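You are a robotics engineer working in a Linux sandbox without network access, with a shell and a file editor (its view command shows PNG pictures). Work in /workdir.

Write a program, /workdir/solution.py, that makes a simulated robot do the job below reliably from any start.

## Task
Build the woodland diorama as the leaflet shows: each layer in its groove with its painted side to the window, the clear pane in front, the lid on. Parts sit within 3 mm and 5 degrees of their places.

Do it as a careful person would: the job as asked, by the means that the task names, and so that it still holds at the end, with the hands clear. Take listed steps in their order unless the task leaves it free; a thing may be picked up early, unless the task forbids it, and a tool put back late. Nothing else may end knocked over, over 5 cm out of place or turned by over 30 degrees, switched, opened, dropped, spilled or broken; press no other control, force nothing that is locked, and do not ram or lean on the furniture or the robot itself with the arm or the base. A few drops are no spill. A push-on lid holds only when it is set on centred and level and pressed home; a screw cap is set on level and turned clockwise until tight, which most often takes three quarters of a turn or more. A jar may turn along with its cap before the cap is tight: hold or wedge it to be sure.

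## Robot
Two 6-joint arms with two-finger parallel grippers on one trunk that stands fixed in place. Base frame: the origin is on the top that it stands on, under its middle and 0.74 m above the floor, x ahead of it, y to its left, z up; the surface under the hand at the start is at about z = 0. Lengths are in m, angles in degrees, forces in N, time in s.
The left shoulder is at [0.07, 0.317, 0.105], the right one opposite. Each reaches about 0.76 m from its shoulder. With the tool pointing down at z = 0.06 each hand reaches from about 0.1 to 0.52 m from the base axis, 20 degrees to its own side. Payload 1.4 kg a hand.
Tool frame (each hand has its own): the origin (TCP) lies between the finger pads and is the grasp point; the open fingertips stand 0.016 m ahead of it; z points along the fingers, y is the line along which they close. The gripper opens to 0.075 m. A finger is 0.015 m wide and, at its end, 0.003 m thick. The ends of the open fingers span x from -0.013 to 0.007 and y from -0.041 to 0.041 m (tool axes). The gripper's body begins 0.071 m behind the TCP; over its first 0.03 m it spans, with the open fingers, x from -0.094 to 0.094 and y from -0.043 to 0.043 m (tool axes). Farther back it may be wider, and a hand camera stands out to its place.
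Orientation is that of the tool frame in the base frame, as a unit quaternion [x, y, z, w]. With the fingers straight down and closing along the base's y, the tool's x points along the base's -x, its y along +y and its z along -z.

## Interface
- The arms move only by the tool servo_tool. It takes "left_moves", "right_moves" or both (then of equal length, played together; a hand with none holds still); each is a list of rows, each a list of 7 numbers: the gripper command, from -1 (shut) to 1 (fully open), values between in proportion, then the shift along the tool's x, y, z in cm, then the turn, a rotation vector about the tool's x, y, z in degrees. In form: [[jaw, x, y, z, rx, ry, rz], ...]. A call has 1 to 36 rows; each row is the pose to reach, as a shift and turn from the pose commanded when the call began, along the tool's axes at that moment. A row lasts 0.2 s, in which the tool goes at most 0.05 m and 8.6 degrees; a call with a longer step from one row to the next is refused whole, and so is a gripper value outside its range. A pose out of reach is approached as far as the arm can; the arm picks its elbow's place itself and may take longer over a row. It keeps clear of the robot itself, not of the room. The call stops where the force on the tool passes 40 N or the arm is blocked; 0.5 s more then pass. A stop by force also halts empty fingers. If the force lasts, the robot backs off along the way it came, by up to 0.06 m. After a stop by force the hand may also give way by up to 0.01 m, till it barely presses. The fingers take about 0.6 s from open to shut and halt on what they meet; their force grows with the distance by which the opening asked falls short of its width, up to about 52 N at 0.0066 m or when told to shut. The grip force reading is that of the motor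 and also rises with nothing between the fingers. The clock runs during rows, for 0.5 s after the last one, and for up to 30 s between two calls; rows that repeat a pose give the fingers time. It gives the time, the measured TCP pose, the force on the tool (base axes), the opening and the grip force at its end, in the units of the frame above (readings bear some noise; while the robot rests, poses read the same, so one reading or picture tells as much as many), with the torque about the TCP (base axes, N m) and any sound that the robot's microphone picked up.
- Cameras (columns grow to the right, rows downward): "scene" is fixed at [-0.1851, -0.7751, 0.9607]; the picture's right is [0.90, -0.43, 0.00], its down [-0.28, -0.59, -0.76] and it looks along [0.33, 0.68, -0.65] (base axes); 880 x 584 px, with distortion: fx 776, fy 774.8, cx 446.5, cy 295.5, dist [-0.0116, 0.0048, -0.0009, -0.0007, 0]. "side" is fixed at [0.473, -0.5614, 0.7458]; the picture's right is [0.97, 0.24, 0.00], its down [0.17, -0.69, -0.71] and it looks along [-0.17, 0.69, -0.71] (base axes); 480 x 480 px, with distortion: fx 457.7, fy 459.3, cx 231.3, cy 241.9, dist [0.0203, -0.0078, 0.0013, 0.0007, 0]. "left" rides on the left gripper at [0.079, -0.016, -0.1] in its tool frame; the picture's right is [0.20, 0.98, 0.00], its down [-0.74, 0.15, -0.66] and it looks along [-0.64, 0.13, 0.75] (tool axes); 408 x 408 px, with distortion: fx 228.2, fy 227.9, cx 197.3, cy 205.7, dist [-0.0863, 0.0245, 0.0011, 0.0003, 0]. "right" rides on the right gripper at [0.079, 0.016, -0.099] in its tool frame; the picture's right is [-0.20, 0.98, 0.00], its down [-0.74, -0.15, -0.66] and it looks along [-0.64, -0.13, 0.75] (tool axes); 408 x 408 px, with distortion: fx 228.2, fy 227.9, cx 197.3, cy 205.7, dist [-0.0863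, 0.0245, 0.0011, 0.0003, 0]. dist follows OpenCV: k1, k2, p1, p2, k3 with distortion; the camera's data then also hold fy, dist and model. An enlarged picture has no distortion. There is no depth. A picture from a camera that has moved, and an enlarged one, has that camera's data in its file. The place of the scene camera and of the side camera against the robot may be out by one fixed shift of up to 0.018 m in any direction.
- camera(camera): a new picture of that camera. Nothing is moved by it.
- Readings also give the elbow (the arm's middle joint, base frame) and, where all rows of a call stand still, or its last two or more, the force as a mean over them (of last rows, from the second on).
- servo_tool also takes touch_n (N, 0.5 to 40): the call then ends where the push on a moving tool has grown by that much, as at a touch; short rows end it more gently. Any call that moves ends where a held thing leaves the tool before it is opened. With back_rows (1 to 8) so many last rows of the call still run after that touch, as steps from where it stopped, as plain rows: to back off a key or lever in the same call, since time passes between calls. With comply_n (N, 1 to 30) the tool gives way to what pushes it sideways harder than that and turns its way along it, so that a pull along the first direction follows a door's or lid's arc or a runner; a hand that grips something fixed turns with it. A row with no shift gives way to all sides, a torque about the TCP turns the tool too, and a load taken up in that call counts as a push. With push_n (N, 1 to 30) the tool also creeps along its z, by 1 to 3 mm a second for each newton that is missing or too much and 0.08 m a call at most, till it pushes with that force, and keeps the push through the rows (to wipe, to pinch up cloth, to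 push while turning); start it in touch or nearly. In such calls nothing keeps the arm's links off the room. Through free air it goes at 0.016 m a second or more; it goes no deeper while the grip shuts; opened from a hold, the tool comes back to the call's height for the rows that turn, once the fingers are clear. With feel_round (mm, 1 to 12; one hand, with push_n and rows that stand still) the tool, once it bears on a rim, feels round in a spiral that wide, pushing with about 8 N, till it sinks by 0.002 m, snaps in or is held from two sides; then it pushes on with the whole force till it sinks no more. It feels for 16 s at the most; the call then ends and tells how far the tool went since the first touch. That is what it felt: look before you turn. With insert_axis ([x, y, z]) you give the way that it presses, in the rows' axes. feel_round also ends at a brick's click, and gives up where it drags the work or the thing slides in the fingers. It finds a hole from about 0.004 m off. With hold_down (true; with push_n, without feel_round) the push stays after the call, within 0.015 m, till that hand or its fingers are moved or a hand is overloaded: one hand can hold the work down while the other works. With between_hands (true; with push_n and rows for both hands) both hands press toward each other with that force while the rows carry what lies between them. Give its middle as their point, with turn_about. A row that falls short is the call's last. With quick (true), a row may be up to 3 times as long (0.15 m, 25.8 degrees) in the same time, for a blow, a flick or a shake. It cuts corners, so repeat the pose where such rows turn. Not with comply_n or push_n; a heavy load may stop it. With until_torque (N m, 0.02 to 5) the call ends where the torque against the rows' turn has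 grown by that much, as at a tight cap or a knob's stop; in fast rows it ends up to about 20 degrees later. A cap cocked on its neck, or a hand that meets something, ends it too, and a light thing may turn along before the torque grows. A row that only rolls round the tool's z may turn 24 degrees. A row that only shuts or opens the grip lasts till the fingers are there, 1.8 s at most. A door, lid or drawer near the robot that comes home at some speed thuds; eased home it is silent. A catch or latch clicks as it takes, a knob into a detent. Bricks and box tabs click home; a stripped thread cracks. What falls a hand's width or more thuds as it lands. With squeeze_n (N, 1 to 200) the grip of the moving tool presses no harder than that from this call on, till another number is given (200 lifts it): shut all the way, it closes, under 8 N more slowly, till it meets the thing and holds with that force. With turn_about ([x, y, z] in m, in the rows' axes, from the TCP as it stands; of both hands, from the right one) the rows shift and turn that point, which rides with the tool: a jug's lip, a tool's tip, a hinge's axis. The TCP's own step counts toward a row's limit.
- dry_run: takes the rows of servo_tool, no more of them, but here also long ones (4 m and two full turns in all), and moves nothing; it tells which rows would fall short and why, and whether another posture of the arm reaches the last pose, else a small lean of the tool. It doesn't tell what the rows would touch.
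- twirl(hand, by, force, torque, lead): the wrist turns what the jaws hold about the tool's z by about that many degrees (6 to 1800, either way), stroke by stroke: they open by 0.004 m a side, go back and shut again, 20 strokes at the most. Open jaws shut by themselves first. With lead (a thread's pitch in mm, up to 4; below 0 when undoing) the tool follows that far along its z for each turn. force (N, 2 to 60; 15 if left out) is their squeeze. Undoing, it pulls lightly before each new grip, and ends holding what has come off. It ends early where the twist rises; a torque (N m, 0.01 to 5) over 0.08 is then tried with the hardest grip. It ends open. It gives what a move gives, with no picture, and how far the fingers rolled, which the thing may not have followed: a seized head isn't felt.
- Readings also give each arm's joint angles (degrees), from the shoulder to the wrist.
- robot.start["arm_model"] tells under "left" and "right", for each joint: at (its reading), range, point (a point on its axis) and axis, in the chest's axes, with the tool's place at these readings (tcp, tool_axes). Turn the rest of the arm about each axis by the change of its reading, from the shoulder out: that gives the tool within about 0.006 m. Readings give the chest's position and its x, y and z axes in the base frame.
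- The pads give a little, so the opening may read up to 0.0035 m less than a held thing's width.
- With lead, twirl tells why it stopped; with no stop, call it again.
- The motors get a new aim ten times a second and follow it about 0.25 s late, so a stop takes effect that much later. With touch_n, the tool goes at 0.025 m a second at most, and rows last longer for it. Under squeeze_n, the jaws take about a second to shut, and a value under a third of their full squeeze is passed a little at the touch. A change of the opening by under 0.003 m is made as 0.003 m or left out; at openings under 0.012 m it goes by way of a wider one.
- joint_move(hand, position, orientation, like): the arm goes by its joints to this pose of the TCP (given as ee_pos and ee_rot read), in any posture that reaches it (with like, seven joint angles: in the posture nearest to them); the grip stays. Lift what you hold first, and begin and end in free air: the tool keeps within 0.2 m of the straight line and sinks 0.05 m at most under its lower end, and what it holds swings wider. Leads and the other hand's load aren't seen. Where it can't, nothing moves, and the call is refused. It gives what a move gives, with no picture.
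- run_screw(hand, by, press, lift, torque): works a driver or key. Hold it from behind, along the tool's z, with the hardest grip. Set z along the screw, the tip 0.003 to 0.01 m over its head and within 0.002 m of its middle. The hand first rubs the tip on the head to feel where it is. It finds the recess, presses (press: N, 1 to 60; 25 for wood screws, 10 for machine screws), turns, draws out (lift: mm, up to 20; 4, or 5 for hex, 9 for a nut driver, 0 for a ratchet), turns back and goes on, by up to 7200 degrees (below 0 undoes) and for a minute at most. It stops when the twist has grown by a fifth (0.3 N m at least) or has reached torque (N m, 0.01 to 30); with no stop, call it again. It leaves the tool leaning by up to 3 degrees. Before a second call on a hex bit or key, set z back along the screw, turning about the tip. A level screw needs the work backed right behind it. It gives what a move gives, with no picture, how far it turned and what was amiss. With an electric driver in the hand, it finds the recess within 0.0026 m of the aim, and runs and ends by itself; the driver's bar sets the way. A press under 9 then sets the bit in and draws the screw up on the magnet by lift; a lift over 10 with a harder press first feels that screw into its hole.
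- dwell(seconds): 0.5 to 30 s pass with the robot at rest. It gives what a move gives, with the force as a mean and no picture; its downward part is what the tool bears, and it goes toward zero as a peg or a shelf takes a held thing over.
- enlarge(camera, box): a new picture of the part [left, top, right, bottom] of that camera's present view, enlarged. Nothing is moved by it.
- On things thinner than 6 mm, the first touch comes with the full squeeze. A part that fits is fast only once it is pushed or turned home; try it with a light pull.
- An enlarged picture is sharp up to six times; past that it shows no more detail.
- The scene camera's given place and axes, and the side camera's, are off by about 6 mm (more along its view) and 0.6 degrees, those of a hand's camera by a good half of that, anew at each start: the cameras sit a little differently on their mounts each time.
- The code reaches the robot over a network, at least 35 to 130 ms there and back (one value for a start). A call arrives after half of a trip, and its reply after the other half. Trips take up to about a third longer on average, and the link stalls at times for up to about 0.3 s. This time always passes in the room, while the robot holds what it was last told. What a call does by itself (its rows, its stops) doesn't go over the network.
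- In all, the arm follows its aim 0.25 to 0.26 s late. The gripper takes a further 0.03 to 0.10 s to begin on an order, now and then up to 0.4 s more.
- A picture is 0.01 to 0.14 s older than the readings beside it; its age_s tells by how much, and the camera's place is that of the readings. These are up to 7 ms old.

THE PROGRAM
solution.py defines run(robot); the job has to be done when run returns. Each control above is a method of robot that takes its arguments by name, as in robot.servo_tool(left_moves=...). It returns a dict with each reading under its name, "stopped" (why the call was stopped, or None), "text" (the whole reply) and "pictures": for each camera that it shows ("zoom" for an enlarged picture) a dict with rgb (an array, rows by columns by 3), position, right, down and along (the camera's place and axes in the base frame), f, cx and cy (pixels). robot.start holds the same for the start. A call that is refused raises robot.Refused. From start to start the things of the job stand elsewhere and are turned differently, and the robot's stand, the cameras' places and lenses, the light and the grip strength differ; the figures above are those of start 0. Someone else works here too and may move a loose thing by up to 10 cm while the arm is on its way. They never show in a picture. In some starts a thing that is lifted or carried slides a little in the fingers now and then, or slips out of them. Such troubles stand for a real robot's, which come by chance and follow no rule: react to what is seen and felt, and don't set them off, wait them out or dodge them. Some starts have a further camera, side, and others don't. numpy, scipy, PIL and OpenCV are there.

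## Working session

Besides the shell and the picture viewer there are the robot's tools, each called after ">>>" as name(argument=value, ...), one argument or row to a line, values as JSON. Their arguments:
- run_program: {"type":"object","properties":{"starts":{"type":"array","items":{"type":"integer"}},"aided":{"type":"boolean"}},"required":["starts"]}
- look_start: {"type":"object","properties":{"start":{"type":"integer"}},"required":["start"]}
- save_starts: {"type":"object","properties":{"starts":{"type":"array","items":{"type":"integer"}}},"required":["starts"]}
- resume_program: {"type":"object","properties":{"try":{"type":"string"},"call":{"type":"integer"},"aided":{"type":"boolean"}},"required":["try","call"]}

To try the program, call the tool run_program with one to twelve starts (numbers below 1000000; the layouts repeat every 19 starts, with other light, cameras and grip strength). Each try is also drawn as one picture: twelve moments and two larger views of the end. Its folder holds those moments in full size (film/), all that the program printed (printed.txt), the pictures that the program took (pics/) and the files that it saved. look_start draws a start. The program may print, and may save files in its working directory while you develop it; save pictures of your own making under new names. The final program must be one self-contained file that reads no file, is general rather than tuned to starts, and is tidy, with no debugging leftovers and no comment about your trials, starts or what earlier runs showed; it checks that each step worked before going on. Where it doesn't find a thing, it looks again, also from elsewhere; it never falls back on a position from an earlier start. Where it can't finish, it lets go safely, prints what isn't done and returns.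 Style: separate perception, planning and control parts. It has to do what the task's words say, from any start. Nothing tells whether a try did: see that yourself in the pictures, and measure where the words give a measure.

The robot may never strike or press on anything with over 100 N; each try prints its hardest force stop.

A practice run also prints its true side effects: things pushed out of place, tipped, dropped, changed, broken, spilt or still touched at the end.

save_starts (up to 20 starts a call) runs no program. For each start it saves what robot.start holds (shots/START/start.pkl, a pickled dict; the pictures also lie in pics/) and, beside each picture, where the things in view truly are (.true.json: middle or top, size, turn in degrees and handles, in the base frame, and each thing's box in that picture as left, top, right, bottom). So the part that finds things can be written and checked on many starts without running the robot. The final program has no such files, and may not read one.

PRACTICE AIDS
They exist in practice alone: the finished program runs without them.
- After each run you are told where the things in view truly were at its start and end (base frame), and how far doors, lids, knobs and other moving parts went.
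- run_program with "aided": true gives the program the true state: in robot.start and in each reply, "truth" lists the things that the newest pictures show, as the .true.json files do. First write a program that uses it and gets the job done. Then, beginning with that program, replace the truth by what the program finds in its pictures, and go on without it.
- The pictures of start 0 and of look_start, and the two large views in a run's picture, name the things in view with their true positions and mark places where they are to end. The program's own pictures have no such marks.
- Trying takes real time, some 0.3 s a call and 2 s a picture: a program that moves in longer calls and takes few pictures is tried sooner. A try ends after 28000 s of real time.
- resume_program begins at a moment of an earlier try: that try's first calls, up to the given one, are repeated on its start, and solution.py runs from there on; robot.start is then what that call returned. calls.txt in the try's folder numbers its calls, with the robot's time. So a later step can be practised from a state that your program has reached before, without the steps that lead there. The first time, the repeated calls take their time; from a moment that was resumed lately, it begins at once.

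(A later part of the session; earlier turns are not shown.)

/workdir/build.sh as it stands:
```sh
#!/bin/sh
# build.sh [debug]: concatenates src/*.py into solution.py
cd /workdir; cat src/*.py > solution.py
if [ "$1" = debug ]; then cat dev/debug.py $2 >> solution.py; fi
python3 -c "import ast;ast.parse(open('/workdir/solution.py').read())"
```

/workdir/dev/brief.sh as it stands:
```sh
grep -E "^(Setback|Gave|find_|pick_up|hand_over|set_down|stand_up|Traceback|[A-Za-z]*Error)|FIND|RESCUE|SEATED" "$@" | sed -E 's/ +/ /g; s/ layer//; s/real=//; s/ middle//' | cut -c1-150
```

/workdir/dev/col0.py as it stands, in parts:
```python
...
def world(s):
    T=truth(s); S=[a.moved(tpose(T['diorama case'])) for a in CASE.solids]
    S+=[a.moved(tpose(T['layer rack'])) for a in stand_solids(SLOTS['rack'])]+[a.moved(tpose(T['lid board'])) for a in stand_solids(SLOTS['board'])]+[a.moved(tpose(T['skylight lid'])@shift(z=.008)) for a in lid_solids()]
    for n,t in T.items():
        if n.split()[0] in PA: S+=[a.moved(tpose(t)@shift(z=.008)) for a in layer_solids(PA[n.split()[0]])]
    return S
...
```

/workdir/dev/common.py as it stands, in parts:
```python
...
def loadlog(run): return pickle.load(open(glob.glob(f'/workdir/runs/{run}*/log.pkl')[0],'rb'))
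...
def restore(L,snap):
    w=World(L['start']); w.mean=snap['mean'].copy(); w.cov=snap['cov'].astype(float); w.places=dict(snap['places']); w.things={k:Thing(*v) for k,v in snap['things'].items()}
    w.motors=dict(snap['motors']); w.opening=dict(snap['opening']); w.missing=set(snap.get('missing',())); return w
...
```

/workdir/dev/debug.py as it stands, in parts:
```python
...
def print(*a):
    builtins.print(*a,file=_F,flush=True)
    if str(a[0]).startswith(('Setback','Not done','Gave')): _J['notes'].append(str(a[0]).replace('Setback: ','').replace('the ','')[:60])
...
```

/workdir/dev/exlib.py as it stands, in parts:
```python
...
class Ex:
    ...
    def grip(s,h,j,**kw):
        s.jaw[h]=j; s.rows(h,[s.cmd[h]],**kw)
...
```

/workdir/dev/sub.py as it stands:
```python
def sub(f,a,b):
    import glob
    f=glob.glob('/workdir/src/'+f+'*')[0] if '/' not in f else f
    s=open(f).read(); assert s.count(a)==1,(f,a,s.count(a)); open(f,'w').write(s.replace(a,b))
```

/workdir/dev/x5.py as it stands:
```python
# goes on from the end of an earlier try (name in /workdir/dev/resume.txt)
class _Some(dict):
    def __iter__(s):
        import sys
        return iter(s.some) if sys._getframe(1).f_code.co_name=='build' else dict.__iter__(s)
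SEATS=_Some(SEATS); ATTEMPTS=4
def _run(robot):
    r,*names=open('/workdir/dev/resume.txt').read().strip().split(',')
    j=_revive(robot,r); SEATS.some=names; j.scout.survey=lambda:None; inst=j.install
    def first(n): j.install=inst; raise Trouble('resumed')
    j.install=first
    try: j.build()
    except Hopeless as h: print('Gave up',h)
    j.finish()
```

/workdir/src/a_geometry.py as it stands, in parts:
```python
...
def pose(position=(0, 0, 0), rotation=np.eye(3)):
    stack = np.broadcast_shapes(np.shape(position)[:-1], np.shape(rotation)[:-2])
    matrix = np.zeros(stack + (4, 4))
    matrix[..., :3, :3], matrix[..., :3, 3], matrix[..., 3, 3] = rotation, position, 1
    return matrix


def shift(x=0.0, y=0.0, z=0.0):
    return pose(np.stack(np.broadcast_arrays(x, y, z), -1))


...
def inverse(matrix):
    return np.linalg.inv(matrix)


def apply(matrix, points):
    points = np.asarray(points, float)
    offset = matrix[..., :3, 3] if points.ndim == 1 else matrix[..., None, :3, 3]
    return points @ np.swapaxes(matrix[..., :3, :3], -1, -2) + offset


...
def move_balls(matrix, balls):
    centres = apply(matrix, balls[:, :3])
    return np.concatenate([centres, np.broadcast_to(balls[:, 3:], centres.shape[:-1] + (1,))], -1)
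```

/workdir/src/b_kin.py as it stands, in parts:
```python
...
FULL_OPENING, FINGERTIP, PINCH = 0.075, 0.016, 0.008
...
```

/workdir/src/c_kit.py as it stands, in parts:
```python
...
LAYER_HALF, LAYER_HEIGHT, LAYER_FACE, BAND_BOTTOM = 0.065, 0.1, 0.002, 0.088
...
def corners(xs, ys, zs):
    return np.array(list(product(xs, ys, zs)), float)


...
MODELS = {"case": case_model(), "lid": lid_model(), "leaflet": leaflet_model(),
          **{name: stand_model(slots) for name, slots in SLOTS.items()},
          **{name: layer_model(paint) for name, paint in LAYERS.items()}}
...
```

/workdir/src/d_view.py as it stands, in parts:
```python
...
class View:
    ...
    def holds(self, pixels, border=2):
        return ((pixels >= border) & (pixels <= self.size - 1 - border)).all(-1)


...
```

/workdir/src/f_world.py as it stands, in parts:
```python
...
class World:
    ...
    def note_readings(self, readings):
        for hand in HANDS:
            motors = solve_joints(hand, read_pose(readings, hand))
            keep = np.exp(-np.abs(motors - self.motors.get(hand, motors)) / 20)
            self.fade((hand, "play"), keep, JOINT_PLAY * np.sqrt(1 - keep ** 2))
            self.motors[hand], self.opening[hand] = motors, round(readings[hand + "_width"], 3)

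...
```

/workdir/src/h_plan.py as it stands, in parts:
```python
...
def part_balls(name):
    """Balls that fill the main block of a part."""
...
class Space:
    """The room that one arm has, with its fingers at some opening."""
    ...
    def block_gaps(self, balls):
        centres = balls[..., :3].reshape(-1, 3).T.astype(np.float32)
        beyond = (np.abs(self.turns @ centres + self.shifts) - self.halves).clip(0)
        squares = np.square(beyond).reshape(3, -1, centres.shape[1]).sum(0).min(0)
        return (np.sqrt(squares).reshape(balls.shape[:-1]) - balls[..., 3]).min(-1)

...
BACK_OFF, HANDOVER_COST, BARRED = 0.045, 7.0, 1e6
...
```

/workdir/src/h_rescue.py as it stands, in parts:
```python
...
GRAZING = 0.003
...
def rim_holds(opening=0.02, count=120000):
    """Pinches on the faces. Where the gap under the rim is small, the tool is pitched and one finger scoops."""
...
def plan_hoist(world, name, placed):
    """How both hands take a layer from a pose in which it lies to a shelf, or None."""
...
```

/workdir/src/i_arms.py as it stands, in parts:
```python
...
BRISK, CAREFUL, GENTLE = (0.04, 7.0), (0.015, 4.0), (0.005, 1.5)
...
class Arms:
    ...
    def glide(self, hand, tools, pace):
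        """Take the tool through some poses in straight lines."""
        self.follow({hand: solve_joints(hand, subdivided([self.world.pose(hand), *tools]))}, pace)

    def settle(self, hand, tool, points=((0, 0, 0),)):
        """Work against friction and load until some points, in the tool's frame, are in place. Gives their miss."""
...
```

```bash
cd /workdir; awk '/^pick_up/{c++} c==1' runs/022_start5/debug.txt | sed -E 's/ +/ /g' | cut -c1-130 | sed -n 4,16p; cd dev; python3 - <<'EOF'
from common import *
L=loadlog('022_start5'); e=[x for x in L['log'] if x['name']=='blue layer'][-1]; w=restore(L,L['end']); w=restore(L,e['world']); P=w.pose('blue layer')
print((apply(P,MODELS['blue layer'].bounds)*1000).round(1)[[2,3,6,7]].tolist())
for k,aim,z,n in L['calls'][-5:-1]:
    w.note_readings(z); T=w.pose('left'); o=z['left_width']/2
    tips=apply(T,corners((-.006,.004),(-o,o),[FINGERTIP])); print(n,(tips[:,2]*1000).round(1),(apply(inverse(P),tips)*1000).round(1).tolist())
print(T[:3,2],[t for t in L['truth'][-1][1] if 'blue' in t['name']])
EOF
```

```text
 call77 left rows13 lag [-0.1 0.3 0.1 0.3 0.7 0.8] strain 4.0 F [-3.2, 1.3, 0.0] w 0.0201 
 fit#127 left blue layer 0.79 n90 c0.82/252 [-2.8 0.4 0. -0.4 0.3 0.4]
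 fit#128 right blue layer 0.83 n115 c0.91/300 [-1.8 0.5 -0.4 0. 0.3 0.7]
 call80 left rows7 lag [-0.1 0.3 0. -0.3 -0.4 -0.6] strain 2.9 F [-0.8, 0.2, 0.5] w 0.0201 
 fit#129 left blue layer 0.78 n87 c0.81/244 [ 0.4 -0.1 -0.4 -0.2 0. -0.1]
 fit#130 right blue layer 0.82 n114 c0.94/300 [0. 0. 0. 0.1 0. 0.1]
 call83 left rows3 lag [-0.1 0.4 -0.2 -0.1 -0.6 -0.5] strain 2.7 F [-0.4, 0.7, 1.8] w 0.0201 
 settled 0.4 in 1
 call84 left rows9 lag [-0.8 0.6 0.3 -1.4 -2. -1.1] strain 11.4 F [10.1, 6.1, 13.1] w 0.0201 
 call85 left rows2 lag [ 0. 0.7 -0.4 -0.4 -0.1 -0.1] strain 4.0 F [-0.1, 0.9, 2.8] w 0.0 
 call86 left rows2 lag [ 0.1 0.4 -0. -0.7 0.5 -0. ] strain 4.9 F [-1.1, 2.1, 2.9] w 0.0201 
 call87 left rows9 lag [ 0.1 0.4 -0.2 0.4 0.5 0.4] strain 2.8 F [-2.5, 2.0, -0.7] w 0.0201 
Traceback (most recent call last):
[[174.4, -22.9, 4.2], [222.7, 64.6, 8.5], [288.2, -85.4, -1.9], [336.5, 2.0, 2.4]]
83 [14.1  4.6 15.6  6.1] [[44.9, -9.0, 93.9], [44.9, 1.2, 111.1], [35.0, -10.0, 94.5], [35.0, 0.3, 111.7]]
84 [ 8.  -1.   9.4  0.4] [[43.5, -3.0, 89.7], [43.6, 6.8, 107.3], [33.6, -4.0, 90.3], [33.6, 5.9, 107.8]]
85 [3.8 3.8 5.2 5.2] [[41.7, 1.2, 87.7], [41.7, 1.2, 87.7], [31.7, 0.2, 88.3], [31.7, 0.2, 88.3]]
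86 [ 9.4 -0.3 11.   1.2] [[41.6, -4.9, 76.7], [41.5, 5.6, 93.8], [31.7, -6.0, 77.3], [31.5, 4.6, 94.4]]
[-0.3712 -0.3488 -0.8606] [{'name': 'blue sky layer', 'centre': [0.255, -0.013, 0.006], 'size': [0.13, 0.004, 0.1], 'yaw': -29.0, 'tilt': 87, 'foot_top_z': [0.0, 0.013]}]
```

```bash
cd /workdir/dev; python3 - <<'EOF'
from sub import sub
sub('h_r','''# ways: the tool's poses on the part, from afar to the grip. held: its pose there once the part hangs in the fingers.
Holds = namedtuple("Holds", "ways held opening costs")
# press: how far the fingertips are pushed into what lies below. lift: the shift that frees the part.
''','''# ways: the tool's poses on the part, from afar to the grip. held: its pose there once the part hangs in the fingers.
# press: how far the fingertips are pushed on into the ground if they get down to it.
Holds = namedtuple("Holds", "ways held opening press costs")
# lift: the shift that frees the part.
''')
sub('h_r','def rim_holds(opening=0.02,','def rim_holds(opening=0.024,')
sub('h_r','''    ways = np.stack([before @ shift(z=-BACK_OFF), before @ shift(z=-0.007), before, tools], 1, dtype=np.float32)
''','''    ways = np.concatenate([before[:, None] @ shift(z=[-BACK_OFF, -0.008, -0.002]), tools[:, None]], 1, dtype=np.float32)
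    astride = apply(tools, (0, 0, FINGERTIP))[:, 1] + opening / 2 * np.abs(tools[:, 1, 1]) > LAYER_FACE + 0.002
''')
sub('h_r','''    return Holds(np.float32(rims[:, None]) @ ways, rims @ inward @ depth, opening, costs)''',
'''    return Holds((np.float32(rims[:, None]) @ ways)[astride], (rims @ inward @ depth)[astride], opening, 0.0, costs[astride])''')
sub('h_r','tools[free], opening, costs[free])','tools[free], opening, GRAZING, costs[free])')
sub('h_r','''    tips, found = space.gripper[space.gripper[:, 2] > PINCH][::2], []
''','''    tips, needed, found = space.gripper[space.gripper[:, 2] > PINCH][::2], GRAZING + 0.0005 - holds.press / 2, []
''')
sub('h_r','hopeful = clearance > GRAZING - 0.001','hopeful = clearance > needed')
sub('h_r','batch[clearance > GRAZING - 0.001]','batch[clearance > needed]')
sub('h_r','press = GRAZING * (','press = holds.press * (')
sub('h_r','''    placed, options = world.pose(name), []
''','''    placed, options = grounded(world, name), []
''')
sub('h_r','''def plan_rescue(''','''def grounded(world, name):
    """A loose part's pose, raised or lowered a little so that it just touches what it rests on."""
    rises = np.linspace(-0.004, 0.004, 17)
    poses = shift(z=rises) @ world.pose(name)
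    gaps = Space(world, "left", 0.0, [name]).block_gaps(move_balls(poses, part_balls(name)))
    return poses[(np.abs(gaps) + 0.3 * np.abs(rises)).argmin()]


def plan_rescue(''')
sub('k_','''            arms.glide(hand, shift(z=-rescue.press) @ way[2:], GENTLE)
''','''            arms.glide(hand, shift(z=-rescue.press) @ way[2:], GENTLE)
            if not rescue.press:
                arms.settle(hand, way[-1])
''')
sub('l_','plan_hoist(self.world, name, self.world.pose(name))','plan_hoist(self.world, name, grounded(self.world, name))')
EOF
echo "022_start5,blue layer" > resume.txt; cd ..; ./build.sh debug dev/x5.py
```

```text
(no output)
```

>>> resume_program(
  try="022_start5",
  call=87,
  aided=true,
)

```text
start 5: the program ran to its end; ended at 833 s after 226 calls; force stops 0; side effects: none; picture: runs/023_start5/film.png
truly, at the start (base frame, m): diorama case middle [0.275, -0.209, 0.062], turned -79.0 degrees; blue sky layer middle [0.294, 0.157, 0.058], turned -82.0 degrees; purple mountain layer middle [0.16, 0.138, 0.058], turned -82.0 degrees; teal hill layer middle [0.191, -0.445, 0.058], turned -98.0 degrees; green fir layer middle [0.383, 0.17, 0.058], turned -82.0 degrees; yellow fence layer middle [0.249, 0.151, 0.058], turned -82.0 degrees; red toadstool layer middle [0.338, 0.163, 0.058], turned -82.0 degrees; black bough layer middle [0.205, 0.145, 0.058], turned -82.0 degrees; clear pane middle [0.149, -0.439, 0.058], turned -98.0 degrees; skylight lid middle [0.311, -0.462, 0.036], turned -98.0 degrees; diorama leaflet middle [0.577, -0.165, 0.133], turned -88.0 degrees; ledger paper pad middle [0.58, 0.31, 0.006], turned -93.0 degrees; layer rack middle [0.272, 0.154, 0.014], turned -82.0 degrees; lid board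 middle [0.27, -0.456, 0.014], turned -98.0 degrees; floral paper pad middle [0.58, -0.575, 0.006], turned -88.0 degrees
truly, at the end (base frame, m): diorama case middle [0.275, -0.209, 0.062], turned -79.0 degrees; blue sky layer middle [0.232, -0.039, 0.002], turned -29.0 degrees; purple mountain layer middle [0.16, 0.138, 0.058], turned -82.0 degrees; teal hill layer middle [0.191, -0.445, 0.058], turned -98.0 degrees; green fir layer middle [0.383, 0.17, 0.058], turned -82.0 degrees; yellow fence layer middle [0.249, 0.151, 0.058], turned -82.0 degrees; red toadstool layer middle [0.338, 0.163, 0.058], turned -82.0 degrees; black bough layer middle [0.207, 0.146, 0.058], turned -82.0 degrees; clear pane middle [0.149, -0.439, 0.058], turned -98.0 degrees; skylight lid middle [0.311, -0.462, 0.036], turned -98.0 degrees; lid board middle [0.27, -0.456, 0.014], turned -98.0 degrees; layer rack middle [0.272, 0.154, 0.014], turned -82.0 degrees; diorama leaflet middle [0.577, -0.165, 0.133], turned -88.0 degrees; ledger paper pad middle [0.58, 0.31, 0.006], turned -93.0 degrees; floral paper pad middle [0.58, -0.575, 0.006], turned -88.0 degrees
done=0 real=745 cpu=180 calls=226 resumed. | fingers missed blue layer. | fingers missed blue layer. | fingers cannot get at blue layer. | Gave up
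```

```bash
cd /workdir; sh dev/brief.sh runs/023_start5/debug.txt;  grep -A3 settled runs/023_start5/debug.txt | grep -E "rows|TEXT|settled" | sed -E 's/ +/ /g; s/lag.*strain/s/' | cut -c1-130 | head -14
```

```text
Setback: resumed.
find_fallen ['blue'] t=203.6 141 call=0
 FIND#0 blue OnGround 4 score 0.28 [248.2 -16.3 7.4] y [-0.03, 0.07, -1.0] z [0.55, 0.84, 0.04]
 FIND#1 blue OnGround 8 score 0.30 [248. -16.8 6.7] y [-0.01, 0.05, -1.0] z [0.54, 0.84, 0.04]
 RESCUE 13.3 left open0.024 tip[18 0 95] pitch62 p0 lift[-2 -4 12]
pick_up ['blue'] t=247.0 205 call=19
Setback: the fingers missed the blue.
find_fallen ['blue'] t=282.0 223 call=33
 FIND#2 blue OnGround 4 score 0.31 [237.9 -28.8 6.2] y [-0.02, 0.04, -1.0] z [0.55, 0.84, 0.03]
 FIND#3 blue OnGround 8 score 0.31 [237.7 -28.5 6.5] y [-0.02, 0.06, -1.0] z [0.55, 0.83, 0.04]
 RESCUE 26.5 left open0.024 tip[-37 0 95] pitch61 p0 lift[0 0 6]
pick_up ['blue'] t=317.8 288 call=51
Setback: the fingers missed the blue.
find_fallen ['blue'] t=356.6 306 call=67
 FIND#4 blue OnGround 4 score 0.28 [230.2 -40.9 3. ] y [0.0, -0.01, -1.0] z [0.47, 0.88, -0.01]
 FIND#5 blue OnGround 8 score 0.29 [230.8 -40.7 2.9] y [-0.01, 0.01, -1.0] z [0.47, 0.88, 0.01]
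find_fallen ['blue'] t=457.2 398 call=102
 FIND#6 blue OnGround 4 score 0.25 [231.7 -40.1 3.2] y [-0.02, 0.02, -1.0] z [0.47, 0.88, 0.01]
 FIND#7 blue OnGround 8 score 0.24 [231. -39.8 2.8] y [0.01, 0.01, -1.0] z [0.47, 0.88, 0.01]
find_fallen ['blue'] t=563.3 491 call=137
 FIND#8 blue OnGround 4 score 0.26 [231.3 -40. 3. ] y [-0.02, -0.01, -1.0] z [0.47, 0.88, -0.02]
 FIND#9 blue OnGround 8 score 0.24 [231.7 -39.2 2.3] y [-0.01, -0.01, -1.0] z [0.47, 0.88, -0.01]
find_fallen ['blue'] t=660.4 581 call=171
 FIND#10 blue OnGround 4 score 0.26 [232.7 -38.9 2.4] y [-0.0, -0.0, -1.0] z [0.47, 0.88, -0.01]
 FIND#11 blue OnGround 8 score 0.28 [232.3 -38.4 2.6] y [-0.02, 0.01, -1.0] z [0.47, 0.88, 0.0]
find_fallen ['blue'] t=766.5 677 call=206
 FIND#12 blue OnGround 4 score 0.36 [232.9 -37. 4.2] y [-0.03, -0.04, -1.0] z [0.47, 0.88, -0.05]
 FIND#13 blue OnGround 8 score 0.32 [233.3 -36.8 2.8] y [-0.02, 0.01, -1.0] z [0.48, 0.88, -0.0]
Setback: the fingers cannot get at the blue.
Gave up the blue could not be put in place
 settled 1.2 in 2
 call29 left rows8 s 2.2 F [0.5, -0.2, 1.1] w 0.0239 
 call30 left rows3 s 2.8 F [4.5, 0.0, 6.9] w 0.0239 
 settled 1.4 in 1
 call31 left rows2 s 3.6 F [-2.7, 2.0, 2.4] w 0.0 
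 call32 left rows2 s 3.9 F [-1.9, 2.4, 1.0] w 0.0239 
 call33 left rows8 s 3.6 F [-0.5, -0.2, -1.2] w 0.0239 
 settled 0.3 in 1
 call60 left rows8 s 6.0 F [5.9, 0.6, 5.4] w 0.0239 
 call61 left rows3 s 8.1 F [7.5, 1.8, 7.7] w 0.0239 
 call62 left rows3 s 3.6 F [-1.9, 2.4, 1.7] w 0.0239 
 settled 2.7 in 4
 call65 left rows2 s 2.2 F [-0.8, 0.2, 0.6] w 0.0 
 call66 left rows2 s 3.7 F [-1.1, 0.2, 0.5] w 0.0239 
```

```bash
cd /workdir && wc -l src/*.py && ls runs | tail -20 && cat build.sh
```

```text
   123 src/a_geometry.py
   107 src/b_kin.py
   189 src/c_kit.py
    83 src/d_view.py
   241 src/e_edges.py
   209 src/e_fallen.py
   184 src/f_world.py
   131 src/g_eyes.py
   438 src/h_plan.py
   193 src/h_rescue.py
   113 src/i_arms.py
   161 src/j_scout.py
   186 src/k_hands.py
   108 src/l_job.py
  2466 total
018_start10
018_start12
018_start14
018_start17
018_start2
018_start3
018_start5
018_start6
018_start7
018_start9
019_start0
019_start1
019_start2
019_start3
019_start5
019_start6
020_start0
021_start121
022_start5
023_start5
#!/bin/sh
# build.sh [debug]: concatenates src/*.py into solution.py
cd /workdir; cat src/*.py > solution.py
if [ "$1" = debug ]; then cat dev/debug.py $2 >> solution.py; fi
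python3 -c "import ast;ast.parse(open('/workdir/solution.py').read())"
```

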